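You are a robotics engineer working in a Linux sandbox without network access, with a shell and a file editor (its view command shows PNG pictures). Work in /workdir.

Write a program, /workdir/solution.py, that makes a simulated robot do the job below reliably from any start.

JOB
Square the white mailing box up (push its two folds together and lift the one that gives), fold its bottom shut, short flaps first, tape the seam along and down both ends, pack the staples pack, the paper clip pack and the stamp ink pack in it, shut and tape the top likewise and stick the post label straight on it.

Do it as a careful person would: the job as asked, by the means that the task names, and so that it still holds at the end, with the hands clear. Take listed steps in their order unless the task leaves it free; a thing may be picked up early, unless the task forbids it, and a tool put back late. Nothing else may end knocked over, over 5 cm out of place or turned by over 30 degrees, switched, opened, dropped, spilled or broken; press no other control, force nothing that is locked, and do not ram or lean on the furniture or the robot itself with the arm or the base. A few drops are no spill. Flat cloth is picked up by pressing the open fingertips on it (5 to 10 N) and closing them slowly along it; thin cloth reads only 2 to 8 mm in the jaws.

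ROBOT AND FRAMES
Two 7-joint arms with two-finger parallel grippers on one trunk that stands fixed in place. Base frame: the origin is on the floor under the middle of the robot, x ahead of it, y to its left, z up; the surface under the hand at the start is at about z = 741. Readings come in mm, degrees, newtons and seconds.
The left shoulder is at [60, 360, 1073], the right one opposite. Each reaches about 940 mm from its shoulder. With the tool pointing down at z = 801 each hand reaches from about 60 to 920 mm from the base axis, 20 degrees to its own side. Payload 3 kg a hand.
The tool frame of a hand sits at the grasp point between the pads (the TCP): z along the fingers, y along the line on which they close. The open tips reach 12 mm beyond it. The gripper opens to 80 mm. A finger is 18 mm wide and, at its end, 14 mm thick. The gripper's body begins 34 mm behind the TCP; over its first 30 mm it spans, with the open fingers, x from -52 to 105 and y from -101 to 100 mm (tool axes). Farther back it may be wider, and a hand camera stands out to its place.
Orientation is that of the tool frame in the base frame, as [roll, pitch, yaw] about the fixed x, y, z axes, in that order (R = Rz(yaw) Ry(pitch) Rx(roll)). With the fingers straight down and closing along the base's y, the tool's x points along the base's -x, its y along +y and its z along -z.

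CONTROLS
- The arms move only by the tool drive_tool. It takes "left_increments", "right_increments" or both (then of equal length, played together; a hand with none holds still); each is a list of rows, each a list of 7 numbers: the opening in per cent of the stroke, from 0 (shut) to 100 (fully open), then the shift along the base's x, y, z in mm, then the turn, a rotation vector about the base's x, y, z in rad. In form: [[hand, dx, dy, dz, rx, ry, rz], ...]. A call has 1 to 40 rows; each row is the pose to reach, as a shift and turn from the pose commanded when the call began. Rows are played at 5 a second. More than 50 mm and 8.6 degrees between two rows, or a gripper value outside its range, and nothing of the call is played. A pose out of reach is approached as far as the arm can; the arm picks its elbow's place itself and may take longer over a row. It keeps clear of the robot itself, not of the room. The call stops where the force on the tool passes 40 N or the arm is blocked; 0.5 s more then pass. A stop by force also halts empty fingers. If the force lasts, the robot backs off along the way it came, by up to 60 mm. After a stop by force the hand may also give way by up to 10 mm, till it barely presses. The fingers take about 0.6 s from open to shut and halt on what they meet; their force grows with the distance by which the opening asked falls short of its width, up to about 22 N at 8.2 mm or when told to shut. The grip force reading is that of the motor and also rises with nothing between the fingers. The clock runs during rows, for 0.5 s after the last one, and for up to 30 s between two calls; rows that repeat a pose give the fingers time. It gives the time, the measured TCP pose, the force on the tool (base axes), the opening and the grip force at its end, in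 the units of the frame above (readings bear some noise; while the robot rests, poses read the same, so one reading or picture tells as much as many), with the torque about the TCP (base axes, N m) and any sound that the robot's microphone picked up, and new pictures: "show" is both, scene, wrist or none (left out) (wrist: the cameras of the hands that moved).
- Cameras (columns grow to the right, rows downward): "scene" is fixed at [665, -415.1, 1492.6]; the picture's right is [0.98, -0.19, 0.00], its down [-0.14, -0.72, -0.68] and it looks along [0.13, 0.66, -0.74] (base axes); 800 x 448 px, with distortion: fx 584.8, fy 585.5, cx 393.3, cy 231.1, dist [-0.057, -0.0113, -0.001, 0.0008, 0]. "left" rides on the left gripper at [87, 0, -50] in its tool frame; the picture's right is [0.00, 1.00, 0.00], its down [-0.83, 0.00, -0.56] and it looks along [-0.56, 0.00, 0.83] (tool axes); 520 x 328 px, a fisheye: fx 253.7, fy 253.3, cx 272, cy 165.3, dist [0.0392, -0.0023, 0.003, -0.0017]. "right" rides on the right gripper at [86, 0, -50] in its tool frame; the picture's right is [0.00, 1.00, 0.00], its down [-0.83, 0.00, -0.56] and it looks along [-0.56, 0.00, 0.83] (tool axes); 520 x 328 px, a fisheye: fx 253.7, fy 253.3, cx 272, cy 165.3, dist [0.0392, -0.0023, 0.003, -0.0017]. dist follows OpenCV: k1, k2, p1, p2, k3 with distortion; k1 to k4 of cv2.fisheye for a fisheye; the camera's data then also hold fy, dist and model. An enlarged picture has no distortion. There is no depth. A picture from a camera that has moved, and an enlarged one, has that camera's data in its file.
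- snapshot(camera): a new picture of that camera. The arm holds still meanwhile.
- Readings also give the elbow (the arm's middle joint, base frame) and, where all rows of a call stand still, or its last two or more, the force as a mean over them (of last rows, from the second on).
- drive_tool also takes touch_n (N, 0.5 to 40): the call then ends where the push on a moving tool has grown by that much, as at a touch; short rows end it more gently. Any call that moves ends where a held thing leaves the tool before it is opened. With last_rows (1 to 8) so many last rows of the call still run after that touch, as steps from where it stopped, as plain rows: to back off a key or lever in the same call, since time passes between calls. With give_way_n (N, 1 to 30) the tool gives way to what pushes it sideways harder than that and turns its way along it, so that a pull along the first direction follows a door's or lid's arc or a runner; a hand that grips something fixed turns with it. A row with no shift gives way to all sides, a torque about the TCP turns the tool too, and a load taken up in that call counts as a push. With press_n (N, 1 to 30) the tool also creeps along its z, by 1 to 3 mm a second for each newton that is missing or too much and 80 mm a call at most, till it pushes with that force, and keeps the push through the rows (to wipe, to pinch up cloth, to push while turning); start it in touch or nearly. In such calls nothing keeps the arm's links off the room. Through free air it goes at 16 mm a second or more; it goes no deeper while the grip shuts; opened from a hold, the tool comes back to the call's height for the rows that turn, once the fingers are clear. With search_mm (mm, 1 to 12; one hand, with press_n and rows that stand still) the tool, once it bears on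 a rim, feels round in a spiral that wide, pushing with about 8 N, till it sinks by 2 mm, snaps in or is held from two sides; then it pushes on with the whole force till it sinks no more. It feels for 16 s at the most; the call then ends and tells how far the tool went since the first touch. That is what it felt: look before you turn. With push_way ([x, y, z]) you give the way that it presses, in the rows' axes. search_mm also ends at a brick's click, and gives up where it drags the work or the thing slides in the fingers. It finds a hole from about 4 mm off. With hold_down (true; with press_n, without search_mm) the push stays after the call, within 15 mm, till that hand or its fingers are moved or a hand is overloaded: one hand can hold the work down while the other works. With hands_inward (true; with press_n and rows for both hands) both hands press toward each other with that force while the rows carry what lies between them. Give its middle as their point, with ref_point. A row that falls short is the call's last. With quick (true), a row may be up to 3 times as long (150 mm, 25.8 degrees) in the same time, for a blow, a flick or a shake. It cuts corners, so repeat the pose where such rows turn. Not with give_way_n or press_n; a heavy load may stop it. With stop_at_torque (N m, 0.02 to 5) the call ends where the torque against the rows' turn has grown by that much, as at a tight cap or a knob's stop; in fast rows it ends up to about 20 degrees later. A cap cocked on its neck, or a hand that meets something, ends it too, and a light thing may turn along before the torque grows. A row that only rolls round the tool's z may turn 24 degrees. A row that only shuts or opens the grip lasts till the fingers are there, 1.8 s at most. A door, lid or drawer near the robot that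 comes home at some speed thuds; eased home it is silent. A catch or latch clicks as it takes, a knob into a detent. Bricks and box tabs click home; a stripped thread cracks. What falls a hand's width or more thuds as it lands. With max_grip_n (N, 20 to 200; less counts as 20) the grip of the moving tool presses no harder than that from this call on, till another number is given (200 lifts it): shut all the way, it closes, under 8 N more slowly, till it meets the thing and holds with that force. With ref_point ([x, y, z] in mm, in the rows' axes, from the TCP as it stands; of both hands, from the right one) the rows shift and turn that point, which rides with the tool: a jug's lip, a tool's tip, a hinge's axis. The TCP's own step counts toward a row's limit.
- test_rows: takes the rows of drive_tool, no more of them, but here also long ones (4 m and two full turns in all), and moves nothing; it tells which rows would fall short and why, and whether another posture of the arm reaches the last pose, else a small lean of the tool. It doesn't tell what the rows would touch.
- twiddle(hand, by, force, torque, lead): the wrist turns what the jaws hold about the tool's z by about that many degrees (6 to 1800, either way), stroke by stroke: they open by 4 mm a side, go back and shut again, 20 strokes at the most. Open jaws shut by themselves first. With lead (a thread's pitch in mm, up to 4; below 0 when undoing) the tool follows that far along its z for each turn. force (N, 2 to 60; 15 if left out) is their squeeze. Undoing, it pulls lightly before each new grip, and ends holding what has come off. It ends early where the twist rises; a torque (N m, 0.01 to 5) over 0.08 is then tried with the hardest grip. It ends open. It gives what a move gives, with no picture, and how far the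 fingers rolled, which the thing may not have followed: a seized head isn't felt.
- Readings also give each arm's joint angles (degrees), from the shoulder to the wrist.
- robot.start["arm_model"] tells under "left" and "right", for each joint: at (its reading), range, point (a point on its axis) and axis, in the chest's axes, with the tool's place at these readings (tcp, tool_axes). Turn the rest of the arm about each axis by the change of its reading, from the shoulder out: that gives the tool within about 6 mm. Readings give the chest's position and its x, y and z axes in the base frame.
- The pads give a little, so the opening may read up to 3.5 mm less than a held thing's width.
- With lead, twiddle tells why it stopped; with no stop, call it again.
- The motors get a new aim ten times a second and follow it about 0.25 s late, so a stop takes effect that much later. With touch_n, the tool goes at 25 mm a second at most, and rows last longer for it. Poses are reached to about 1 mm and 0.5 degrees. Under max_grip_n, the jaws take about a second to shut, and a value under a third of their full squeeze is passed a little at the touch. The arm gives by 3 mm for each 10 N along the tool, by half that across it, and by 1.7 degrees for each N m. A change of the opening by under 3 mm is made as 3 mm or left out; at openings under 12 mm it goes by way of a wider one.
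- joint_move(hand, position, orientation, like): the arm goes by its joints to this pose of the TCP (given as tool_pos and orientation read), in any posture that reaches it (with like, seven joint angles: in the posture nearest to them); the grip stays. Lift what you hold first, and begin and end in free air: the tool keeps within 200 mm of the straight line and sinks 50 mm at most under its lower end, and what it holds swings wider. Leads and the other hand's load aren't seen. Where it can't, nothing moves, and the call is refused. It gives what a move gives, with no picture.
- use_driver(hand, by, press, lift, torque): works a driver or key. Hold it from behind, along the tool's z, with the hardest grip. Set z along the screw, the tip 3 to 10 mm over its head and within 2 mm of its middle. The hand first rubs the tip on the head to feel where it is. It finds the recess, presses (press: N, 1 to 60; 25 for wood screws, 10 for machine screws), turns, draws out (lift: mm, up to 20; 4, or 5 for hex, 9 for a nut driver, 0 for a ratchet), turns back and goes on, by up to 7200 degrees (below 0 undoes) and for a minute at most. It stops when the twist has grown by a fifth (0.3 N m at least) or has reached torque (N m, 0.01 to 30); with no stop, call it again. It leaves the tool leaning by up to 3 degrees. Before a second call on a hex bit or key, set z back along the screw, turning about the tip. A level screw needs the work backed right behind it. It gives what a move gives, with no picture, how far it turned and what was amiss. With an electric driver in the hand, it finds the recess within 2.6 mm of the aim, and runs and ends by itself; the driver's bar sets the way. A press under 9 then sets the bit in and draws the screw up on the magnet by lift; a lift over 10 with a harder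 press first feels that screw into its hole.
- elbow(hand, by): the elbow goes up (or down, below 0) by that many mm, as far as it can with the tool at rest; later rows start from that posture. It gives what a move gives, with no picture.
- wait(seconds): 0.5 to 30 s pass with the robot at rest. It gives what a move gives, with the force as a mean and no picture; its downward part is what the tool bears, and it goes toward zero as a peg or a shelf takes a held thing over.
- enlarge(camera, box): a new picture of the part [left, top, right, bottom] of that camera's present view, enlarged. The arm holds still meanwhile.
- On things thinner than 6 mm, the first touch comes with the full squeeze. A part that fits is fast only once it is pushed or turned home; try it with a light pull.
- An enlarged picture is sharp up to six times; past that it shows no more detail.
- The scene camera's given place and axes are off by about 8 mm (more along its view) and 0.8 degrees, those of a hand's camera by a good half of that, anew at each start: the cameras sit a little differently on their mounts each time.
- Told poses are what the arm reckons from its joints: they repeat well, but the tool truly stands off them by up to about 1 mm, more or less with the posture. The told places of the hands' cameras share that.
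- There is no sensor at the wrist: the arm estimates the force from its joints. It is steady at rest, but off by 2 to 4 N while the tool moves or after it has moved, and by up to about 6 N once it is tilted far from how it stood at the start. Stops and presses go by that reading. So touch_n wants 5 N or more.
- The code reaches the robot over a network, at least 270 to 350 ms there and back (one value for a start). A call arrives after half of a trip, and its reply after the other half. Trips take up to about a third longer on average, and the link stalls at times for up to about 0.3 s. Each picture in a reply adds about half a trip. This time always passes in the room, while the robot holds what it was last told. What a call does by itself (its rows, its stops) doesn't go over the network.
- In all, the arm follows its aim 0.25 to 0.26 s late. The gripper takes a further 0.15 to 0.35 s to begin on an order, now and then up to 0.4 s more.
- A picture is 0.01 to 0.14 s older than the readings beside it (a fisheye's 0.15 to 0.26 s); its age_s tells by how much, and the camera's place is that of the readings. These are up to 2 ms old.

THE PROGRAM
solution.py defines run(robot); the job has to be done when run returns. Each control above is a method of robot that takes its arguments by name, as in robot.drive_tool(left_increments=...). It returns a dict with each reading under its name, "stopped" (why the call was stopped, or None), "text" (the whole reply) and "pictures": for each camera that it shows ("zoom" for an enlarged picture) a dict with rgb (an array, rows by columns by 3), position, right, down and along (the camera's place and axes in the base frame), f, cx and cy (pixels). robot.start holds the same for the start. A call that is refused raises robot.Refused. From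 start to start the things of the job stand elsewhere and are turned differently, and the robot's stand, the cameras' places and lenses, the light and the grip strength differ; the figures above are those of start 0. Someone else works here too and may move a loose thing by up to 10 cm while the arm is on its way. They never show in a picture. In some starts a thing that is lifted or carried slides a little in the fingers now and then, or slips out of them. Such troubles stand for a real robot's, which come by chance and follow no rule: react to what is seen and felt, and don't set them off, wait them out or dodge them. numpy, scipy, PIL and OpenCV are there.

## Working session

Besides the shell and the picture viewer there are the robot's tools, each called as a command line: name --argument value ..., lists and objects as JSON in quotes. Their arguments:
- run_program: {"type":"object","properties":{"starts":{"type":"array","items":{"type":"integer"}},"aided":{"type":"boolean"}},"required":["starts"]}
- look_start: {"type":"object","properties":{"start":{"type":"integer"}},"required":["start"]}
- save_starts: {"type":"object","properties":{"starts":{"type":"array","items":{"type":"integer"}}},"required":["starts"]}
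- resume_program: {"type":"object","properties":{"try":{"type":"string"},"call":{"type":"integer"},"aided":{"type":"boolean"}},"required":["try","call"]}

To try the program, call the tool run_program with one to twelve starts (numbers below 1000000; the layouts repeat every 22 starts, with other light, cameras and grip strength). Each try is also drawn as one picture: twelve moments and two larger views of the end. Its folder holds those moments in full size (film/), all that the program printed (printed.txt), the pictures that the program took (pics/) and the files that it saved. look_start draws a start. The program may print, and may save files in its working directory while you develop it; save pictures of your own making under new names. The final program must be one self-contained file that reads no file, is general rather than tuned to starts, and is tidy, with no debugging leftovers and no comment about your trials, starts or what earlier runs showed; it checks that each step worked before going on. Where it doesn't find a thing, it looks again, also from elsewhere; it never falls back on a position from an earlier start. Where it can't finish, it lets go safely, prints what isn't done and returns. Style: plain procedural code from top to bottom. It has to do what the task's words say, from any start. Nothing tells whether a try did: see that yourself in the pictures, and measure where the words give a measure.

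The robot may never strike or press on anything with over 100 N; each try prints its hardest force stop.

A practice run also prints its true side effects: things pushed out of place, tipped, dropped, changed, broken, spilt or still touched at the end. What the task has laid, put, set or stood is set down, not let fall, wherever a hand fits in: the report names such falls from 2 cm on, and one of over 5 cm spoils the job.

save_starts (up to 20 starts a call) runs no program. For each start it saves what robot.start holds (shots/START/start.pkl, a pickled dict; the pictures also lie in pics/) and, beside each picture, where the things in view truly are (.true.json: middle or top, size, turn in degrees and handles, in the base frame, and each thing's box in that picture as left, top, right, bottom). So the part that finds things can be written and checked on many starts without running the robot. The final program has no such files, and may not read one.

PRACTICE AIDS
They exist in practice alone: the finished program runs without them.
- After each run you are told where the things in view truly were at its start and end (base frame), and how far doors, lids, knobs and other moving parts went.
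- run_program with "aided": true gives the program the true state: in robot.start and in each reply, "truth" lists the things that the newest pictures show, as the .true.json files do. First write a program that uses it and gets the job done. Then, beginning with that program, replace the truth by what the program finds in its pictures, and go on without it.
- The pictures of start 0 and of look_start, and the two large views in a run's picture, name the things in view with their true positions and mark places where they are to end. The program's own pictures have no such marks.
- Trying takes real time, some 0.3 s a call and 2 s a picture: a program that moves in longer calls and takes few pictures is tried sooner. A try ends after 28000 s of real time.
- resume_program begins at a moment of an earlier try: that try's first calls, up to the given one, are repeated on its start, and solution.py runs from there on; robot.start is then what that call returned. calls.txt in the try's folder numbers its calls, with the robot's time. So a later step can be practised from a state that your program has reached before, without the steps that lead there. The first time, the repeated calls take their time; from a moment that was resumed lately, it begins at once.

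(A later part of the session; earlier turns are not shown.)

```bash
cd /workdir && cat p/1base.py p/2kin.py
```

```text
from contextlib import suppress
from itertools import product

import numpy as np
import cv2
from scipy.spatial.transform import Rotation
from scipy.spatial.distance import cdist

HANDS = ("left", "right")
SIDE = {"left": 1, "right": -1}
X, Y, Z = np.eye(3)
TABLE_HEIGHT = 741                                # about; it is felt before the work begins
TIP = (9, 0, 12)                                  # the fingertips' edge on the camera's side
HALF_L, HALF_W, HALF_H, FLAP = 110, 75.5, 50.5, 75    # the box: inside length and width, long flaps' hinges, flaps
LABEL_SIDE = 42                                   # from the seam to the label's middle
STANDING, UPRIGHT = 176.5, 102.5                  # the height of the rim: the box on its open flaps, on its shut bottom
PACKS = {"staples pack": (75, 45, 35), "paper clip pack": (48, 65, 30), "stamp ink pack": (70, 36, 36)}
STOWAGE = {"staples pack": ((-21.5, 3), 28, 20), "paper clip pack": ((45.5, 3), -13, 26), "stamp ink pack": ((-10, 38), 18, 20)}
COLOURS = {                                       # against white card, in logs: brightness, red to green, green to blue
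    "card": ((-1.1, 1), (-.06, .05), (-.08, .08)), "paper": ((-.45, 1), (-.07, .05), (-.1, .08)),
    "dark": ((-4, -.65), (-.15, .05), (-.22, .05)), "wood": ((-1, .3), (0, .25), (.09, .32)),
    "board": ((-1.3, .2), (.095, .25), (.1, .35)), "tape": ((-2, .3), (.18, .5), (.2, .8)),
    "red": ((-3, .3), (.4, 3), (-.3, .28)), "yellow": ((-2, .3), (-.05, .26), (.45, 3)), "blue": ((-3, .3), (-3, -.1), (-3, -.2))}
ENOUGH = 0.42                                     # the share of its edges by which a thing is known
S = {}                                            # all that is known of the robot and the room


class Trouble(Exception):
    """A step that cannot be done."""


def check(good, complaint):
    if not good:
        raise Trouble(complaint)


def sin(deg):
    return np.sin(np.radians(deg))


def cos(deg):
    return np.cos(np.radians(deg))


def heading(v):
    return np.degrees(np.arctan2(v[1], v[0]))


def unit(v):
    v = np.asarray(v, float)
    return v / np.linalg.norm(v)


def rot(axis, deg):
    return Rotation.from_rotvec(unit(axis) * np.radians(deg)).as_matrix()


def rotvec(R):
    return Rotation.from_matrix(R).as_rotvec()


def frame(p=(0, 0, 0), R=np.eye(3)):
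    T = np.eye(4)
    T[:3, :3], T[:3, 3] = R, p
    return T


def inv(T):
    return frame(-T[:3, :3].T @ T[:3, 3], T[:3, :3].T)


def at(T, p):
    return np.asarray(p, float) @ T[:3, :3].T + T[:3, 3]


def at_each(frames, points):
    return np.asarray(points, float) @ frames[:, :3, :3].transpose(0, 2, 1) + frames[:, None, :3, 3]


def tool(p, z, x):
    """A tool pose: fingers along z, the camera's side as near to x as can be."""
    z = unit(z)
    y = unit(np.cross(z, x))
    return frame(p, np.column_stack([np.cross(y, z), y, z]))


def shifted(T, d):
    return frame(T[:3, 3] + d, T[:3, :3])


def turned(T, axis, deg, about):
    R = rot(axis, deg)
    return frame(about + R @ (T[:3, 3] - about), R @ T[:3, :3])


def facing(F, turn=0):
    """The frame turned by that much about the vertical, and by half a turn more if x would point at the robot."""
    F = F @ frame(R=rot(Z, turn))
    return F @ frame(R=rot(Z, 180 * (F[:2, 0] @ F[:2, 3] < 0)))


def measured(hand):
    r = S["last"]
    return frame(r[hand + "_tool_pos"], Rotation.from_euler("xyz", r[hand + "_orientation"], degrees=True).as_matrix())


def force(hand):
    return np.array(S["last"][hand + "_wrist_force"], float)


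def width(hand):
    return S["last"][hand + "_gripper_width"]


def holds(hand, name):
    return S["held"].get(hand, [None])[0] == name


def note(reply):
    S["last"].update(reply)
    return reply


def begin(robot):
    S.update(robot=robot, last=dict(robot.start), model=robot.start.get("arm_model"), chest=robot.start["chest position"])
    S.update(at={}, solids={}, held={})
    S["aim"] = {h: measured(h) for h in HANDS}
    S["grip"] = {h: width(h) for h in HANDS}


def between(A, B, t):
    w = rotvec(B[:3, :3] @ A[:3, :3].T)
    return frame(A[:3, 3] + t * (B[:3, 3] - A[:3, 3]), Rotation.from_rotvec(t * w).as_matrix() @ A[:3, :3])


def gap(A, B):
    return np.linalg.norm(A[:3, 3] - B[:3, 3]), np.degrees(np.linalg.norm(rotvec(B[:3, :3] @ A[:3, :3].T)))


def pieces(ways, step, turn):
    """Cut ways that are played together into rows of at most that step and turn."""
    legs = max(len(w) for w in ways)
    ways = [w + w[-1:] * (legs - len(w)) for w in ways]
    rows = [[] for w in ways]
    for i in range(legs - 1):
        n = max(1, int(np.ceil(np.max([np.divide(gap(w[i], w[i + 1]), (step, turn)) for w in ways]) - 1e-6)))
        for w, row in zip(ways, rows):
            row += [between(w[i], w[i + 1], (k + 1) / n) for k in range(n)]
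    return rows


def move(ways, step=30.0, turn=6.0, **options):
    """Drive one or both hands through their lists of poses; gives all that the robot told meanwhile."""
    poses = dict(zip(ways, pieces([[S["aim"][hand]] + list(w) for hand, w in ways.items()], step, turn)))
    told = ""
    for first in range(0, max(map(len, poses.values())), 40):
        rows = {}
        for hand in ways:
            A, part = S["aim"][hand], poses[hand][first:first + 40]
            rows[hand + "_increments"] = [np.r_[np.clip(S["grip"][hand] / 0.8, 0, 100), T[:3, 3] - A[:3, 3],
                                                rotvec(T[:3, :3] @ A[:3, :3].T)].tolist() for T in part]
        reply = note(S["robot"].drive_tool(**rows, **options))
        told += reply["text"]
        S["aim"].update({hand: poses[hand][first:first + 40][-1] for hand in ways})
        short = "out of reach" in told or "would meet" in told
        if reply["stopped"] or short:
            S["aim"].update({hand: measured(hand) for hand in (HANDS if reply["stopped"] else ways)})
            if short or "touch_n" not in options:
                raise Trouble(reply["stopped"] or "a hand fell short of its way")
            break
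    return told


def go(hand, *poses, **options):
    return move({hand: poses}, **options)


def part(ways, first, last=None):
    return {hand: way[first:last] or way[-1:] for hand, way in ways.items()}


def placed(F, ways):
    return {hand: [F @ T for T in way] for hand, way in ways.items()}


def grip(hand, mm):
    if abs(S["grip"][hand] - mm) > 1:
        S["grip"][hand] = mm
        go(hand, S["aim"][hand])
    return width(hand)


def wait(seconds):
    note(S["robot"].wait(seconds=seconds))


def touch_down(hand, depth):
    """Lower the hand till it touches; gives its pose there."""
    go(hand, shifted(S["aim"][hand], -depth * Z), step=2, touch_n=6)
    check(S["last"]["stopped"], "the %s hand felt nothing under it" % hand)
    return measured(hand)


def chain(hand, Q):
    """Tool poses, joint points and joint axes for rows of joint angles (degrees)."""
    m = S["model"][hand]
    Q = np.radians(np.atleast_2d(Q) - m["at"])
    R, t = np.tile(np.eye(3), (len(Q), 1, 1)), np.tile(np.array(S["chest"], float), (len(Q), 1))
    points, axes = [], []
    for p, a, angle in zip(np.array(m["point"], float), map(unit, m["axis"]), Q.T[:, :, None, None]):
        points.append(R @ p + t)
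        axes.append(R @ a)
        K = np.cross(np.eye(3), a)
        R = R @ (np.eye(3) + np.sin(angle) * K + (1 - np.cos(angle)) * (K @ K))
        t = points[-1] - R @ p
    T = np.tile(np.eye(4), (len(Q), 1, 1))
    T[:, :3, :3], T[:, :3, 3] = R, t
    return T @ tool(m["tcp"], m["tool_axes"][2], m["tool_axes"][0]), np.stack(points, 1), np.stack(axes, 1)


def solve(hand, goal, Q, rounds=4):
    """Joint angles for a tool pose, by least steps from each row of Q, and by how much they miss it."""
    low, high = np.array(S["model"][hand]["range"]).T
    Q = np.atleast_2d(Q).astype(float)
    for i in range(rounds + 1):
        T, points, axes = chain(hand, Q)
        miss = np.hstack([(goal[..., :3, 3] - T[:, :3, 3]) / 300, rotvec(goal[..., :3, :3] @ T[:, :3, :3].transpose(0, 2, 1))])
        size = np.linalg.norm(miss, axis=1)
        if i == rounds:
            return Q, size * 300
        Jt = np.concatenate([np.cross(axes, T[:, None, :3, 3] - points) / 300, axes], 2)
        step = Jt @ np.linalg.solve(Jt.transpose(0, 2, 1) @ Jt + 0.003 * np.eye(6), miss[..., None])
        Q = np.clip(Q + np.degrees(step[..., 0]) * np.minimum(1, 0.4 / (size + 1e-9))[:, None], low, high)


HAND_BALLS = np.array([(0, y, z, r) for y in (-80, -40, 0, 40, 80) for z, r in ((-56, 22), (-88, 27))]
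                      + [(-38, 0, -62, 19), (93, 0, -65, 22), (55, 0, -85, 15), (0, 0, -135, 48), (0, 0, -195, 50),
                         (0, 0, -250, 50)], float)
LOAD_BALLS = {"tape gun": [(0, 0, 0, 32), (-40, 15, 0, 38), (-106, 60, 0, 60), (-230, 33, 0, 20), (-280, 33, 0, 20)],
              "label": [(0, 0, 55, 45)], **{name: [(0, 0, 17, 42)] for name in PACKS}}


def hand_balls(opening):
    return np.vstack([HAND_BALLS, [(0, s * (opening / 2 + y), z, r) for s in (-1, 1) for y, z, r in ((7, 2, 10), (12, -22, 14))]])


def balls(hand, Q):
    """The arm, its hand and the hand's load as balls: their middles for each row of Q, and their radii."""
    T, points, axes = chain(hand, Q)
    name, hold = S["held"].get(hand, (None, None))
    own = np.vstack([hand_balls(S["grip"][hand])] + [(*at(inv(hold), middle), r) for *middle, r in LOAD_BALLS.get(name, [])])
    elbow, wrist, along = points[:, 3], points[:, 5], axes[:, 4]
    along = along * np.sign(np.sum(along * (wrist - elbow), 1, keepdims=True))
    lobe = -SIDE[hand] * axes[:, 5]
    arm = [elbow + 52 * axes[:, 3], elbow - 52 * axes[:, 3], points[:, 2], (points[:, 1] + points[:, 2]) / 2]
    arm += [wrist - back * along + out * lobe for back, out in ((300, 0), (220, 0), (165, 55), (85, 85), (0, 80), (0, 0))]
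    middles = np.concatenate([np.stack(arm, 1), own[:, :3] @ T[:, :3, :3].transpose(0, 2, 1) + T[:, None, :3, 3]], 1)
    return middles, np.r_[60, 60, 60, 60, 60, 60, 52, 46, 58, 58, own[:, 3]]


def block(T, low, high):
    """A cuboid, as the frame at its middle and its half sizes."""
    return T @ frame(np.add(low, high) / 2), np.subtract(high, low) / 2


def distance(P, blocks):
    """From each point to the nearest of the blocks; below zero inside one."""
    least = np.full(np.shape(P)[:-1], 1e3)
    for T, half in blocks:
        d = np.abs(at(inv(T), P)) - half
        least = np.minimum(least, np.linalg.norm(np.maximum(d, 0), axis=-1) + np.minimum(d.max(-1), 0))
    return least


def solids(*without):
    return [b for name, blocks in S["solids"].items() if name not in without for b in blocks]


def clearance(hand, Q, blocks):
    """For each row of Q, the least distance to the blocks and to the other arm."""
    other = HANDS[hand == "left"]
    (P, r), (P2, r2) = balls(hand, Q), balls(other, joints(other))
    apart = (cdist(P.reshape(-1, 3), P2[0]) - r2).min(1).reshape(len(P), -1) - 10
    return (np.minimum(distance(P, blocks), apart) - r).min(1)


def hand_clearance(way, opening, places, blocks):
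    """For each place of a way, how near the hand comes to the blocks."""
    own = hand_balls(opening)
    P = np.array([at(T, own[:, :3]) for T in way])
    return (distance(np.array([at(F, P) for F in places]), blocks) - own[:, 3]).min((1, 2))


def joints(hand):
    return np.array(S["last"][hand + "_joint angles"], float)


def postures(hand, way, places, blocks, count, local=()):
    """For each place of a way (and of local blocks), joint angles to begin with and the room that the arm keeps along it."""
    low, high = np.array(S["model"][hand]["range"]).T
    share = np.random.default_rng(0).uniform([.3, .55, .25, .4, .15, .25, .1], [.7, .85, .75, .75, .85, .7, .9], (count - 1, 7))
    Q = np.tile(np.vstack([joints(hand), low + (high - low) * share]), (len(places), 1))
    F = np.repeat(places, count, axis=0)
    first = Q = solve(hand, F @ way[0], Q, 30)[0]
    room = np.full(len(Q), 1e3)
    for T in pieces([way[:1] + way], 60, 12)[0]:
        Q, miss = solve(hand, F @ T, Q, 3)
        P, r = balls(hand, Q)
        P = P[:, :10]
        apart = np.minimum(distance(P, blocks), distance((P - F[:, None, :3, 3]) @ F[:, :3, :3], local)) - r[:10]
        room = np.minimum.reduce([room, np.minimum(Q - low, high - Q).min(1), Q[:, 3] - 27, np.where(miss > 1, -miss, 1e3),
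                                  apart.min(1) / 2.5])
    return first.reshape(-1, count, 7), room.reshape(-1, count)


def posture(hand, way, keep_off=()):
    """The joint angles at the first pose from which the arm follows the way with most room, and that room."""
    (first,), (room,) = postures(hand, way, [np.eye(4)], [*solids("wings"), *keep_off], 80)
    worth = np.minimum(room, 15 + 0.3 * (np.minimum(room, 35) - 15)) + np.clip(clearance(hand, first, []), -10, 20) / 3
    shoulder, elbow, wrist = chain(hand, first)[1].transpose(1, 0, 2)[1:6:2]
    across = np.cross(Z, wrist - shoulder) * SIDE[hand]
    elbow_out = np.sum((elbow - shoulder) * across, 1) / np.linalg.norm(across, axis=1)
    best = np.argmax(worth + np.minimum(elbow_out, 0) / 20 - 0.02 * np.linalg.norm(first - joints(hand), axis=1))
    return first[best], room[best]


def route(hand, goal, seed=0):
    """Joint angles to pass on a clear way to the goal."""
    low, high = np.array(S["model"][hand]["range"]).T
    here = joints(hand)
    rng = np.random.default_rng(seed)
    t = np.linspace(0, 1, 14)[:, None]
    ends = clearance(hand, [here, goal], solids()).min()

    def worth(vias):
        stops = np.concatenate([np.tile(here, (len(vias), 1, 1)), vias, np.tile(goal, (len(vias), 1, 1))], 1)
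        Q = (stops[:, :-1, None] + t * np.diff(stops, axis=1)[:, :, None]).reshape(-1, 7)
        free = clearance(hand, Q, solids()).reshape(len(vias), -1)
        path = chain(hand, Q)[0][:, :3, 3].reshape(len(vias), -1, 3)
        length = np.linalg.norm(np.diff(stops, axis=1), axis=2).sum(1) + np.linalg.norm(np.diff(path, axis=1), axis=2).sum(1) / 2
        return -np.mean(np.maximum(50 - free, 0)**2, 1) - 30 * np.maximum(25 - free.min(1), 0) - 0.3 * length, free.min(1)

    def raised(q):
        T, out = chain(hand, q)[0][0], Y if hand == "left" else -Y
        steps = (0 * Z, 80 * Z, 180 * Z, 280 * Z, 150 * (Z - X), 100 * Z + 150 * out)
        return [solve(hand, shifted(T, d), q, 10)[0][0] for d in steps]

    vias = here + np.array([[1 / 3], [2 / 3]]) * (goal - here)
    if not seed and worth(vias[None])[1][0] > min(35, ends - 1):
        return [goal]
    tries = np.clip([vias] + [[a, b] for b in raised(goal) for a in raised(here)], low + 5, high - 5)
    for spread in (16, 8, 0):
        score, free = worth(tries)
        best = np.argmax(score + seed * rng.normal(0, 30, len(score)))
        vias = tries[best]
        tries = np.clip(vias + rng.normal(0, spread, (40, 2, 7)) * np.linspace(0, 1, 40)[:, None, None], low + 5, high - 5)
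    log("route", hand, "free %.0f ends %.0f" % (free[best], ends), loud=free[best] < 8)  # DEV
    check(free[best] >= min(10, ends - 2), "no clear way for the %s arm" % hand)
    return [*vias, goal]


def park(hand):
    """Bring a hand out of the way; the tape gun stays hanging, over its place."""
    if holds(hand, "tape gun"):
        return travel(hand, [S["at"]["tape gun"] @ raising_way()[-1] @ GUN_HOLD])
    table = S["at"]["table"]
    x, y, z = at(inv(table), rot(Z, heading(S["at"].get("box", frame(X))[:3, 3])) @ (470, 350 * SIDE[hand], 0))
    travel(hand, [tool(at(table, (x, min(y, -170), 320)), -Z, -X)])


def travel(hand, way, other_idle=False, keep_off=()):
    """Bring the hand through free air to the first pose of a way, in a posture that suits the rest of it."""
    goal, room = posture(hand, way, keep_off)
    if other_idle and clearance(hand, goal, [])[0] < 15:
        park(HANDS[hand == "left"])
        goal, room = posture(hand, way, keep_off)
    log("travel", hand, goal, "room %.0f" % room, loud=room < 8)  # DEV
    check(room >= -3 and clearance(hand, goal, [])[0] >= -12, "the %s arm cannot reach its work" % hand)
    for seed in range(4):
        try:
            for stop in route(hand, goal, seed):
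                here = joints(hand)
                far = np.max(np.abs(stop - here) / ([50] * 6 + [75 if hand in S["held"] else 150]))
                for q in np.linspace(here, stop, int(far) + 2)[1:] if far > 0.06 else []:
                    T = chain(hand, q)[0][0]
                    angles = Rotation.from_matrix(T[:3, :3]).as_euler("xyz", degrees=True)
                    note(S["robot"].joint_move(hand=hand, position=T[:3, 3].tolist(), orientation=angles.tolist(), like=q.tolist()))
                    S["aim"][hand] = measured(hand) if S["last"]["stopped"] else T
                    check(not S["last"]["stopped"], S["last"]["stopped"])
            return go(hand, way[0])
        except S["robot"].Refused as e:
            print("refused", e, q)  # DEV
    raise Trouble("no clear way for the %s arm" % hand)
```

```bash
cd /workdir && cat p/3ways.py
```

```text
def finger(hand, point, lean, spot, camera):
    """A hand that leans out to its own side, with a spot of its own at a point (ahead, outward, up)."""
    out = SIDE[hand] * Y
    T = tool(0 * Z, -out * sin(lean) - Z * cos(lean), camera[0] * X + camera[1] * (out * cos(lean) - Z * sin(lean)))
    return shifted(T, np.multiply(point, [1, SIDE[hand], 1]) - at(T, spot))


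def sliding_ways(aside, goal):
    """Both hands' fingertips drag the flat box aside and on to the goal; the origin lies under the wall that stays on the table."""
    stages = [(np.eye(4), up) for up in (80, 25, 0)] + [(between(aside, goal, t), 0) for t in np.linspace(0, 1, 6)] + [(goal, 80)]
    return {hand: [F @ finger(hand, (-70, out, up), 18, TIP, (0, -1)) for F, up in stages] for hand, out in zip(HANDS, (85, 140))}


def opening_ways():
    """Push the folds together and raise the right one."""
    def near(push, lean=0, up=1):
        return finger("left", (0, HALF_L - push + 18 * cos(lean), up), lean, TIP, (0, 1))

    def far(angle, push, up=0):
        return finger("right", (0, HALF_L + 150 * cos(angle) - push, up + max(1, 150 * sin(angle) - 4 - angle / 20)), 0, TIP, (0, -1))

    stages = ((0, -10, 0), (0, 13, 0), (6, 13, 0), (12, 10, 0), (20, 7, 0), (30, 5, 0), (40, 4, 0), (50, 3, 6), (60, 2, 14),
              (72, 1, 24), (60, 1, 14), (50, 0, 6), (40, 0, 0), (30, -1, 0), (22, -4, 0), (20, -15, 0))
    return {"left": [near(-10, 0, 80)] + [near(push, lean) for angle, push, lean in stages] + [near(-15, 0, 120)],
            "right": [far(0, -10, 80)] + [far(angle, push) for angle, push, lean in stages] + [far(20, -25, 100)]}


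def corner(angle, out, up, lean=20):
    """The right jaws, 40 mm open, astride the upper fold of the lying tube whose side wall stands at that angle."""
    point = (0, HALF_L + 150 * cos(angle) + out - 37.6, 150 * sin(angle) + 6 + up)
    return finger("right", point, lean, (0, 20, 12), (-1, 0))


def squaring_ways(start):
    """Raise the side wall from its angle to upright against the left hand, then lean it over to its stop."""
    def near(push, lean, up=1):
        return finger("left", (0, HALF_L - push + 18 * cos(lean), up), lean, TIP, (0, 1))

    lean = np.clip(0.8 * start - 34, 0, 27)
    stages = [(start, 15, -4, lean, -6), (start, 0, -3, lean, 1)] + [k for k in (
        (30, -3, 1, 0, 2), (40, -4, 2, 0, 2), (50, -4, 2, 6, 2), (60, -3, 1, 14, 2), (70, -2, -2, 22, 2), (78, -2, -7, 27, 2),
        (84, -1, -9, 27, -6), (90, 0, -9, 27, -14)) if k[0] > start + 2]
    over = ((100, 1, -9, 18), (110, 2, -7, 10), (120, 3, -5, 3), (130, 3, -3, 0), (138, 3, -3, 0),
            (130, 3, -1, 0), (120, 3, 0, 0), (110, 3, 1, 0), (100, 3, 3, 0), (95, 3, 45, 0))
    return {"left": [near(-6, lean, 70)] + [near(k[4], k[3]) for k in stages] + [near(-50, 27, 50), near(-190, 15, 210)],
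            "right": [corner(start, 15, 60)] + [corner(*k[:3]) for k in stages] + [corner(*k) for k in over]}


def rolling_ways(half, before, after, first, shift=np.eye(4)):
    """Clamp the box between both hands and tip it a quarter turn away; the clamp's height goes from before to after."""
    def clamp(hand, angle, out, up):
        T = turned(finger(hand, (0, half + out, 0), 75, TIP, (0, -1)), Y, first + angle, 0 * Z)
        return between(np.eye(4), shift, angle / 90) @ shifted(T, (before * cos(angle) + after * sin(angle) + up) * Z)

    stages = [(0, 50, 30), (0, 20, 0), (0, -5, 0)] + [(a, -5, 6) for a in range(0, 91, 6)] + [(90, -5, 0), (90, 20, 0), (90, 50, 40)]
    return {hand: [clamp(hand, *k) for k in stages] for hand in HANDS}


def short_flap_ways(rim, angle):
    """Each hand's inner finger folds a short flap in and on, down into the box, to that angle."""
    points = ((-45, 100), (-25, 48), (0, 42), (15, 28), (24, 10), (26, -5), (26, -18), (20, -28), (35 * sin(angle), 35 * cos(angle)),
              (24, -24), (28, -5), (26, 20), (5, 90))
    return {hand: [finger(hand, (0, HALF_L + 1.5 - d, rim - 3.5 + h), 15, (0, -40 * SIDE[hand], 12), (-1, 0)) for d, h in points]
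            for hand in HANDS}


def long_flap_ways(rim, start):
    """Push both long flaps from outside, from their angle down to shut, and let them rise again."""
    def push(hand, angle, r, off):
        point = (0, HALF_W + 1.5 - r * sin(angle) + off * cos(angle), rim + r * cos(angle) + off * sin(angle))
        return finger(hand, point, max(62, 12 - angle), (-9 if angle > -20 else 9, 0, 12), (0, -1))

    start = min(start, 20)
    stages = [(start, 50, 14)] + [(a, 50 - max(a, 0) / 9, 1.5 - max(a, 0) / 30) for a in range(-60, 91, 15) if a > start]
    stages += [(70, 42, 1.5), (50, 45, 1.5), (20, 50, 10), (20, 70, 50)]
    return {hand: [shifted(push(hand, *stages[0]), 50 * SIDE[hand] * Y)] + [push(hand, *k) for k in stages] for hand in HANDS}


def spreading_ways(rim, angle):
    """Pull both long flaps outward from inside, to that angle, and let them rise again."""
    def pull(hand, a, r, off):
        return finger(hand, (0, HALF_W + 1.5 + r * sin(a) - off * cos(a), rim + r * cos(a) + off * sin(a)), 20 - a / 22, TIP, (0, 1))

    out = [(a, 48, 0) for a in np.linspace(15, angle, 7)]
    return {hand: [pull(hand, *k) for k in [(0, 105, 20), (0, 48, 20)] + out + out[-2:0:-1] + [(10, 105, 0)]] for hand in HANDS}


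def flap_holds(rim, side, angle):
    """For both turns of the hand: the jaws come over the free edge of the flap on that side and bring it upright."""
    half, hinge = (HALF_L, rim - 3.5) if side % 2 else (HALF_W, rim)
    wall, slope = frame(R=rot(Z, 90 * side + 180)), 0.85 * angle
    return [[wall @ finger("left", (0, half + 1.5 - r * sin(a), hinge + r * cos(a)), -a, 0 * Z, (camera, 0))
             for a, r in ((slope, 110), (slope, 60), (slope * 2 / 3, 60), (slope / 3, 60), (0, 60))] for camera in (-1, 1)]


def holding_way(top):
    """The left hand on the shut flaps: first astride the seam, then at the left edge."""
    points = ((-50, 0, 85), (-50, 0, 50), (-50, 0, -12), (-50, 0, 30), (-75, 130, 45))
    astride = [tool(np.add(p, (top + 13.4) * Z), rot(Y, -10) @ -Z, -X) for p in points]
    return astride + [finger("left", (0, y, top + h), 25, TIP, (0, 1)) for y, h in ((150, 50), (72, 20), (72, -10))]


def raising_way():
    """The gun's poses from lying to hanging. Its head stays on the table at first, or its weight would turn it in the jaws."""
    stages = [(a, 0) for a in range(0, 61, 10)] + [(70, 20), (80, 70)]
    return [frame((182 * (cos(a) - 1), 0, 8 * sin(a) + 28 * (cos(a) - 1) + up), rot(Y, a)) for a, up in stages]


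def taping_way(top, deeper=0):
    """The gun's poses: up the far end and over the first part of the seam, then on and down the near end."""
    def gun(x, z, tilt):
        u = X * sin(tilt) - Z * cos(tilt)
        return frame((x, 0, top + z), np.column_stack([u, np.cross(-Y, u), -Y]))

    end = HALF_L + 3
    first = [(end + 24, 90, 5), (end + 28, 15, 0), (end + 28, -45, 0), (end + 7 - deeper, -45, 0), (end + 7 - deeper, -6, 0)]
    first += [(end + 7, 5, 0), (end + 4.5, 11, 0), (end - 7, 12.5, 0), (end - 20, 7, 0), (45, 7, -4)]
    second = [(-40, 7, 6), (10 - end, 7.5, 8)]
    second += [(-end - r * cos(a), r * sin(a), t) for a, r, t in ((90, 8, 12), (67, 9, 25), (45, 10, 40), (22, 10, 52), (0, 9, 58))]
    second += [(-end - 7, -8, 58), (-end - 6, -41, 58), (-end - 6, -41, 45)]
    cut = [(-end - 6, -41, t) for t in (39, 35, 31)]
    return [[gun(*k) for k in part] for part in (first, second, cut, [(-end - 45, -41, 40), (-end - 45, 40, 20)])]


def pack_hold(name, more=0):
    """The left hand on a pack, from the middle of its foot; it may lean more than it will in the box."""
    place, off, lean = STOWAGE[name]
    return tool((off, 0, PACKS[name][2] - 4), rot(Y, -lean - more) @ -Z, X)


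def stowing_way(name, more=0):
    """A pack's poses on its way down into the box, till its lowest edge stands."""
    (x, z), off, lean = STOWAGE[name]
    T = frame((x - PACKS[name][2] / 2 * sin(more), 0, z + PACKS[name][0] / 2 * abs(sin(more))), rot(Y, more))
    return [shifted(T, up * Z) for up in (195 - z, 108 - z, 12, 0)]


def label_pinch(x, z, slope, ahead=0):
    """The right jaws, one above the other, pointing along x and down; the point lies so far ahead of their tips."""
    T = tool(0 * Z, rot(Y, slope) @ X, -Y)
    return shifted(T, (x, 0, z) - at(T, (0, 0, 12 + ahead)))


def peeling_way():
    """The lower finger goes under the label's free end and bends it up; the jaws shut in two stages."""
    pinch = label_pinch(33, 0, 55, 16.5)
    return [pinch @ frame((0, -up, deep)) for up, deep in ((20, -70), (4, -10), (4, 14), (20, 8), (20, 0), (0, 0))]


def labelling_ways(top):
    """The right hand lays the label from its far end back, the left one pins that end down."""
    spot = frame((0, LABEL_SIDE, top))
    lay = [spot @ label_pinch(49 - 66 * cos(a), 66 * sin(a), 50, 16.5) for a in range(60, -1, -10)]
    pin = spot @ frame((33, 18, 0), rot(Z, -20)) @ finger("left", (0, 0, 0), 35, (9, -32, 12), (0, 1))
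    return {"left": [shifted(pin, d) for d in ((0, 60, 45), 15 * Z, -7 * Z)], "right": [shifted(lay[0], 50 * Z)] + lay}


def smoothing_way(top):
    """The shut left fingers press the label on, from end to end."""
    points = [(33, 40)] + [(x, h) for x in (33, 0, -33) for h in (12, -4, 12)] + [(-33, 60)]
    return [finger("left", (x, LABEL_SIDE + 8, top + h), 20, TIP, (0, 1)) for x, h in points]
```

```bash
cd /workdir && cat p/4shape.py p/5look.py
```

```text
STANCES = {"lying": frame((0, 0, HALF_W + 3), np.column_stack([Y, Z, X])), "standing": frame((0, 0, STANDING - HALF_H)),
           "on end": frame((0, 0, HALF_L + 3), rot(Y, -90)), "upright": frame((0, 0, UPRIGHT - HALF_H))}
GUN_HOLD = tool((-182, 33, 0), -Z, -X)            # the gun's frame: at the roller, x from the handle, y toward the roll


def box_blocks(stance, shear, upper, lower, taped):
    """Walls, flaps and tape; the flaps' angles, inward from open, go round the box from a long one on."""
    lean = 2 * HALF_W * np.array([-cos(shear), sin(shear), 0])
    A, B = np.outer((-HALF_L, HALF_L), X) - (HALF_W * Y if stance == "lying" else lean / 2)
    corners, blocks = [A, B, B + lean, A + lean, A], []
    for i in range(4):
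        wall = STANCES[stance] @ frame((corners[i] + corners[i + 1]) / 2, rot(Z, heading(corners[i + 1] - corners[i])))
        half, hinge = (HALF_W, HALF_H - 3.5) if i % 2 else (HALF_L, HALF_H)
        blocks.append(block(wall, (-half, -3, -hinge), (half, 0, hinge)))
        for up, angle in ((1, -upper[i]), (-1, 180 + lower)):
            blocks.append(block(wall @ frame((0, -1.5, up * hinge), rot(X, angle)), (3 - half, -1.5, 0), (half - 3, 1.5, FLAP)))
    return blocks + [block(STANCES[stance], (-HALF_L - 3, -24, HALF_H + 1.5), (HALF_L + 3, 24, HALF_H + 2.3))] * taped


def shape(name, form=None):
    """A thing's blocks in its own frame."""
    if name == "box":
        return box_blocks(**form or S["form"])
    if name in PACKS:
        return [block(np.eye(4), np.multiply(PACKS[name], (-.5, -.5, 0)), np.multiply(PACKS[name], (.5, .5, 1)))]
    if name == "leaflet":
        return [block(frame(3.5 * Z, rot(Y, 30)), (0, -210, 0), (3, 210, 297))]
    corners = {"tape gun": [((-295, 22, -15), (-165, 44, 15)), ((-160, 6, -29), (-52, 114, 29)), ((-60, -12, -29), (12, 45, 29))],
               "label feeder": [((33, -59, -75), (140, 59, -2.5)), ((0, -30, -0.2), (100, 30, 0.2))],
               "label": [((-50, -30, 0), (50, 30, 0.4))],
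               "board": [((-85, -95, 0), (85, 95, 8))],
               "table": [((0, -1200, -40), (800, 0, 0))],
               "room": [((-1500, -15, -800), (900, 400, 1500)), ((550, -1200, 0), (800, 0, 60))]}
    return [block(np.eye(4), *c) for c in corners[name]]


def put(name, F):
    """Take note of where a thing is."""
    S["at"][name] = F
    blocks = S["solids"][name] = [(F @ T, half) for T, half in shape(name)]
    if name == "box":
        S["solids"]["wings"] = [blocks.pop(3 * i + 1) for i in (2, 0) if S["form"]["upper"][i] < -30]


def reform(F=None, short=None, long=None, **form):
    """Take note of what has been done to the box."""
    S["form"].update(form)
    S["form"]["upper"] = [old if new is None else new for old, new in zip(S["form"]["upper"], (long, short) * 2)]
    put("box", S["at"]["box"] if F is None else F)


def take(hand, name, hold):
    """Take note that a hand holds a thing; the hold is the tool's pose in the thing's frame."""
    S["solids"].pop(name, None)
    S["held"][hand] = name, hold


def carried():
    return [(measured(hand) @ inv(hold) @ T, half) for hand, (name, hold) in S["held"].items() if name != "label" for T, half in shape(name)]


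def project(pic, P, mount=None):
    """Pixels of points in the base frame; the mount is the camera's shift (mm) and turn (degrees) from its told place."""
    mount = S["mount"][pic["name"]] if mount is None else mount
    q = at(inv(pic["told"] @ frame(mount[:3], Rotation.from_rotvec(mount[3:], degrees=True).as_matrix())), P)
    k = pic["dist"]
    if pic["model"] == "fisheye":
        r = np.sqrt(q[..., 0]**2 + q[..., 1]**2) + 1e-9
        t = np.arctan2(r, q[..., 2])
        s = np.where(t < 1.4, t * np.polyval([*k[::-1], 1], t * t), 9) / r
        u, v = q[..., 0] * s, q[..., 1] * s
    else:
        u, v = (q[..., i] / np.maximum(q[..., 2], 1) for i in (0, 1))
        r2 = np.minimum(u * u + v * v, 1.5)
        s = np.polyval([k[4], k[1], k[0], 1], r2)
        u, v = u * s + 2 * k[2] * u * v + k[3] * (r2 + 2 * u * u), v * s + k[2] * (r2 + 2 * v * v) + 2 * k[3] * u * v
    return np.stack([pic["cx"] + pic["f"] * u, pic["cy"] + pic["fy"] * v], -1)


def develop(pic, camera):
    """Add to a picture what the search in it needs: its tones (brightness and two hues) and the arms that hide things."""
    r, g, b = cv2.split(np.log(cv2.GaussianBlur(np.asarray(pic["rgb"], np.float32), (0, 0), 0.7) + 12))
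    tones = cv2.merge([(r + g + b) / 3, r - g, g - b])
    told = frame(pic["position"], np.column_stack([pic["right"], pic["down"], pic["along"]]))
    arms = np.vstack([np.c_[middles[0], radii + 3][:30] for middles, radii in (balls(hand, joints(hand)) for hand in HANDS)])
    arms = arms[np.linalg.norm(arms[:, :3] - told[:3, 3], axis=1) > arms[:, 3] + 35]
    return dict(pic, name=camera, told=told, tones=tones, arms=arms, maps={})


def pictures(cameras):
    return [develop(note(S["robot"].snapshot(camera=camera))["pictures"][camera], camera) for camera in cameras]


def in_view(pic, P, blocks):
    """Which points the picture shows, unhidden by the blocks and the arms."""
    eye = pic["told"][:3, 3]
    uv, far = project(pic, P), np.linalg.norm(P - eye, axis=1)
    rays = (P - eye) / far[:, None]
    shown = np.all((uv > 4) & (uv < np.array(pic["tones"].shape[1::-1]) - 5), 1) & (rays @ pic["told"][:3, 2] > cos(58))
    middles, radii = pic["arms"][:, :3] - eye, pic["arms"][:, 3]
    along = np.clip(rays @ middles.T, 0, far[:, None])
    shown &= np.all(np.sum(middles**2, 1) - 2 * along * (rays @ middles.T) + along**2 > radii**2, 1)
    for T, half in blocks:
        start, way = at(inv(T), eye), rays @ T[:3, :3] + 1e-12
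        middle, reach = -start / way, np.abs(np.maximum(half - 0.15, 0) / way)
        shown &= (middle - reach).max(1).clip(0) > np.minimum((middle + reach).min(1), far)
    return shown


def sample(image, uv):
    uv = np.asarray(uv, np.float32)
    return cv2.remap(image, uv[..., 0], uv[..., 1], cv2.INTER_LINEAR, borderMode=cv2.BORDER_REPLICATE)


def outline(blocks, spacing):
    """Marks along the blocks' free edges: the block's number, then the point and the edge's direction in its frame."""
    marks = []
    for i, (T, half) in enumerate(blocks):
        for axis, count in enumerate((2 * half / spacing).astype(int)):
            marks += [(i, *np.roll(((2 * k + 1) / count - 1, a, b), axis) * half, *np.eye(3)[axis])
                      for a in (-1, 1) for b in (-1, 1) for k in range(count)]
    marks = np.array(marks)
    P = marked(marks, blocks)[0]
    return marks[np.sum([distance(P, [b]) < 0.6 for b in blocks], 0) == 1]


def marked(marks, blocks):
    T = np.array([T for T, half in blocks])[marks[:, 0].astype(int)]
    return T[:, :3, 3] + np.einsum("nij,nj->ni", T[:, :3, :3], marks[:, 1:4]), np.einsum("nij,nj->ni", T[:, :3, :3], marks[:, 4:])


def edge_profiles(pic, P, directions, reach):
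    """For points on edges: their pixels, the way across, and how sharply the picture changes at each half pixel that way."""
    uv = project(pic, P)
    along = project(pic, P + directions) - uv
    along /= np.linalg.norm(along, axis=1, keepdims=True) + 1e-9
    across, steps = along[:, ::-1] * (-1, 1), np.arange(-reach - 1.5, reach + 1.6, 0.5)
    strip = sum(sample(pic["tones"], (uv + k * along)[:, None] + steps[:, None] * across[:, None]) for k in (-1.5, 0, 1.5)) / 3
    return uv, across, np.linalg.norm(strip[:, 4:] - strip[:, :-4], axis=2)


def peaks(change):
    """The offsets of the edges in profiles, and how clear they are (0 to 1)."""
    before, peak, after = change[:, :-2], change[:, 1:-1], change[:, 2:]
    steps = np.arange(peak.shape[1]) - peak.shape[1] // 2
    offsets = steps / 2 + np.clip((after - before) / (2 * peak - before - after + 1e-9), -1, 1) / 4
    return offsets, (peak >= before) * (peak >= after) * peak**2 / (peak**2 + 0.08**2)


def matches(marks, blocks, pics, others, slack=1.5):
    """For each mark in view, how well it lies on an edge."""
    P, directions = marked(marks, blocks)
    found = [[]]
    for pic in pics:
        shown = in_view(pic, P, blocks + others)
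        if shown.any():
            offsets, clear = peaks(edge_profiles(pic, P[shown], directions[shown], 2 * slack)[2])
            found.append(np.max(clear * np.exp(-(offsets / slack)**2), 1))
    return np.concatenate(found)


def sweep(J, clear, spread):
    """The change of the first three numbers, and then of each other one, that brings most marks onto edges."""
    middle = clear.shape[1] // 2
    near = np.pad(cv2.blur(cv2.dilate(clear.astype(np.float32), np.ones((1, 7))), (5, 1)), ((0, 0), (1, 1)), constant_values=0.2)
    span = np.minimum(2.5 * spread, 0.3 * middle / (np.sqrt(np.sum(J**2, 0) / (1 + np.sum(J != 0, 0))) + 1e-9))
    line, step = np.linspace(-1, 1, 13), np.zeros(len(spread))
    cube = np.stack(np.meshgrid(line, line, line), -1).reshape(-1, 3) @ np.diag(span)[:3]
    for changes in (cube, *(line[:, None] * d for d in np.diag(span)[3:]), cube[::3] / 5):
        columns = np.rint(2 * (step + changes) @ J.T).astype(int).clip(-middle - 1, middle + 1) + middle + 1
        worth = near[np.arange(len(J)), columns].sum(1) - 0.5 * np.sum(((step + changes) / spread)**2, 1)
        step = step + changes[np.argmax(worth)]
    return step


def fit(model, start, spread, pics, others, reaches=(24, 12, 4, 2.5, 2), spacing=6):
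    """Adjust the numbers of a model, which gives blocks and the cameras' mounts, till its edges lie on those in the pictures."""
    x, spread = np.array(start, float), np.array(spread, float)
    marks = outline(model(x)[0], spacing)
    for reach in reaches:
        models = [model(x + d) for d in np.vstack([0 * x, np.eye(len(x)) * 0.05])]
        points = [marked(marks, blocks) for blocks, mounts in models]
        S["mount"] = models[0][1]
        J, change = [], []
        for pic in pics:
            shown = in_view(pic, points[0][0], models[0][0] + others)
            if shown.any():
                pixels = np.array([project(pic, P[shown], mounts[pic["name"]]) for (P, d), (b, mounts) in zip(points, models)])
                uv, across, profiles = edge_profiles(pic, points[0][0][shown], points[0][1][shown], reach)
                J.append(np.sum((pixels[1:] - uv) * across, 2).T / 0.05)
                change.append(profiles)
        if not J:
            break
        J, (offsets, clear) = np.vstack(J), peaks(np.vstack(change))
        if reach > 10:
            x += sweep(J, clear, spread)
            continue
        best = np.arange(len(J)), np.argmax(clear * np.exp(-(offsets / reach)**2), 1)
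        offsets, clear, step = offsets[best], clear[best], 0 * x
        for scale in (1, 0.6, 0.4, 0.4):
            weights = 0.3 * clear / (1 + ((offsets - J @ step) / (scale * reach))**2)**2
            step = np.linalg.solve(J.T * weights @ J + np.diag(spread**-2), J.T @ (weights * offsets) + (start - x) / spread**2)
        x += step
    blocks, S["mount"] = model(x)
    found = matches(marks, blocks, pics, others)
    return x, found.sum() / (len(found) + 8)


def colour_map(pic, colour):
    """For each pixel, how surely it is of that colour."""
    if colour not in pic["maps"]:
        low, high = np.array(COLOURS[colour], np.float32).T
        tones = pic["tones"] - np.float32(S["white"][pic["name"]])
        pic["maps"][colour] = np.clip(0.5 + (np.minimum(tones - low, high - tones) / np.float32((0.2, 0.05, 0.05))).min(2), 0, 1)
    return pic["maps"][colour]


def coloured(pics, P, colour, blocks):
    """The share of the points in view that have that colour; nan if too few are in view."""
    seen = np.concatenate([sample(colour_map(pic, colour), project(pic, P)[None])[0][in_view(pic, P, blocks)] for pic in pics])
    return seen.mean() if len(seen) > len(P) / 4 else np.nan


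def open_view(pic):
    """The pixels that are not taken up by the arms."""
    if "open" not in pic["maps"]:
        mask, eye = np.ones(pic["tones"].shape[:2], np.float32), pic["told"][:3, 3]
        for *middle, radius in pic["arms"]:
            if unit(middle - eye) @ pic["told"][:3, 2] > 0.5:
                rim = at(tool(middle, middle - eye, pic["told"][:3, 0]), [rot(Z, a) @ X * radius for a in range(0, 360, 30)])
                cv2.fillPoly(mask, [np.int32(project(pic, rim))], 0)
        pic["maps"]["open"] = np.pad(mask[1:-1, 1:-1], 1)
    return pic["maps"]["open"]


def likely_places(parts, places, pics, count):
    """Of many places, a few distinct ones where a thing's parts fall on their own colours in the pictures."""
    hits, seen = np.zeros((2, len(places)))
    rng = np.random.default_rng(0)
    for colour in sorted({colour for b, colour in parts}):
        P = np.vstack([at(T, rng.beta(0.6, 0.6, (40, 3)) * 1.9 * half - 0.95 * half) for (T, half), c in parts if c == colour])
        P = at_each(places, rng.permutation(P)[:80])
        for pic in pics:
            both_maps = cv2.blur(cv2.merge([colour_map(pic, colour) * open_view(pic), open_view(pic)]), (5, 5))
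            hit, shown = sample(both_maps, project(pic, P)).mean(1).T
            hits, seen = hits + hit, seen + shown
    worth, best = hits / (seen + 0.15 * seen.max() + 1e-9), []
    for i in range(count):
        best.append(places[np.argmax(worth)])
        alike = (np.linalg.norm(places[:, :3, 3] - best[-1][:3, 3], axis=1) < 30) & (places[:, :3, 0] @ best[-1][:3, 0] > cos(17))
        worth[alike] = -1
    return best
```

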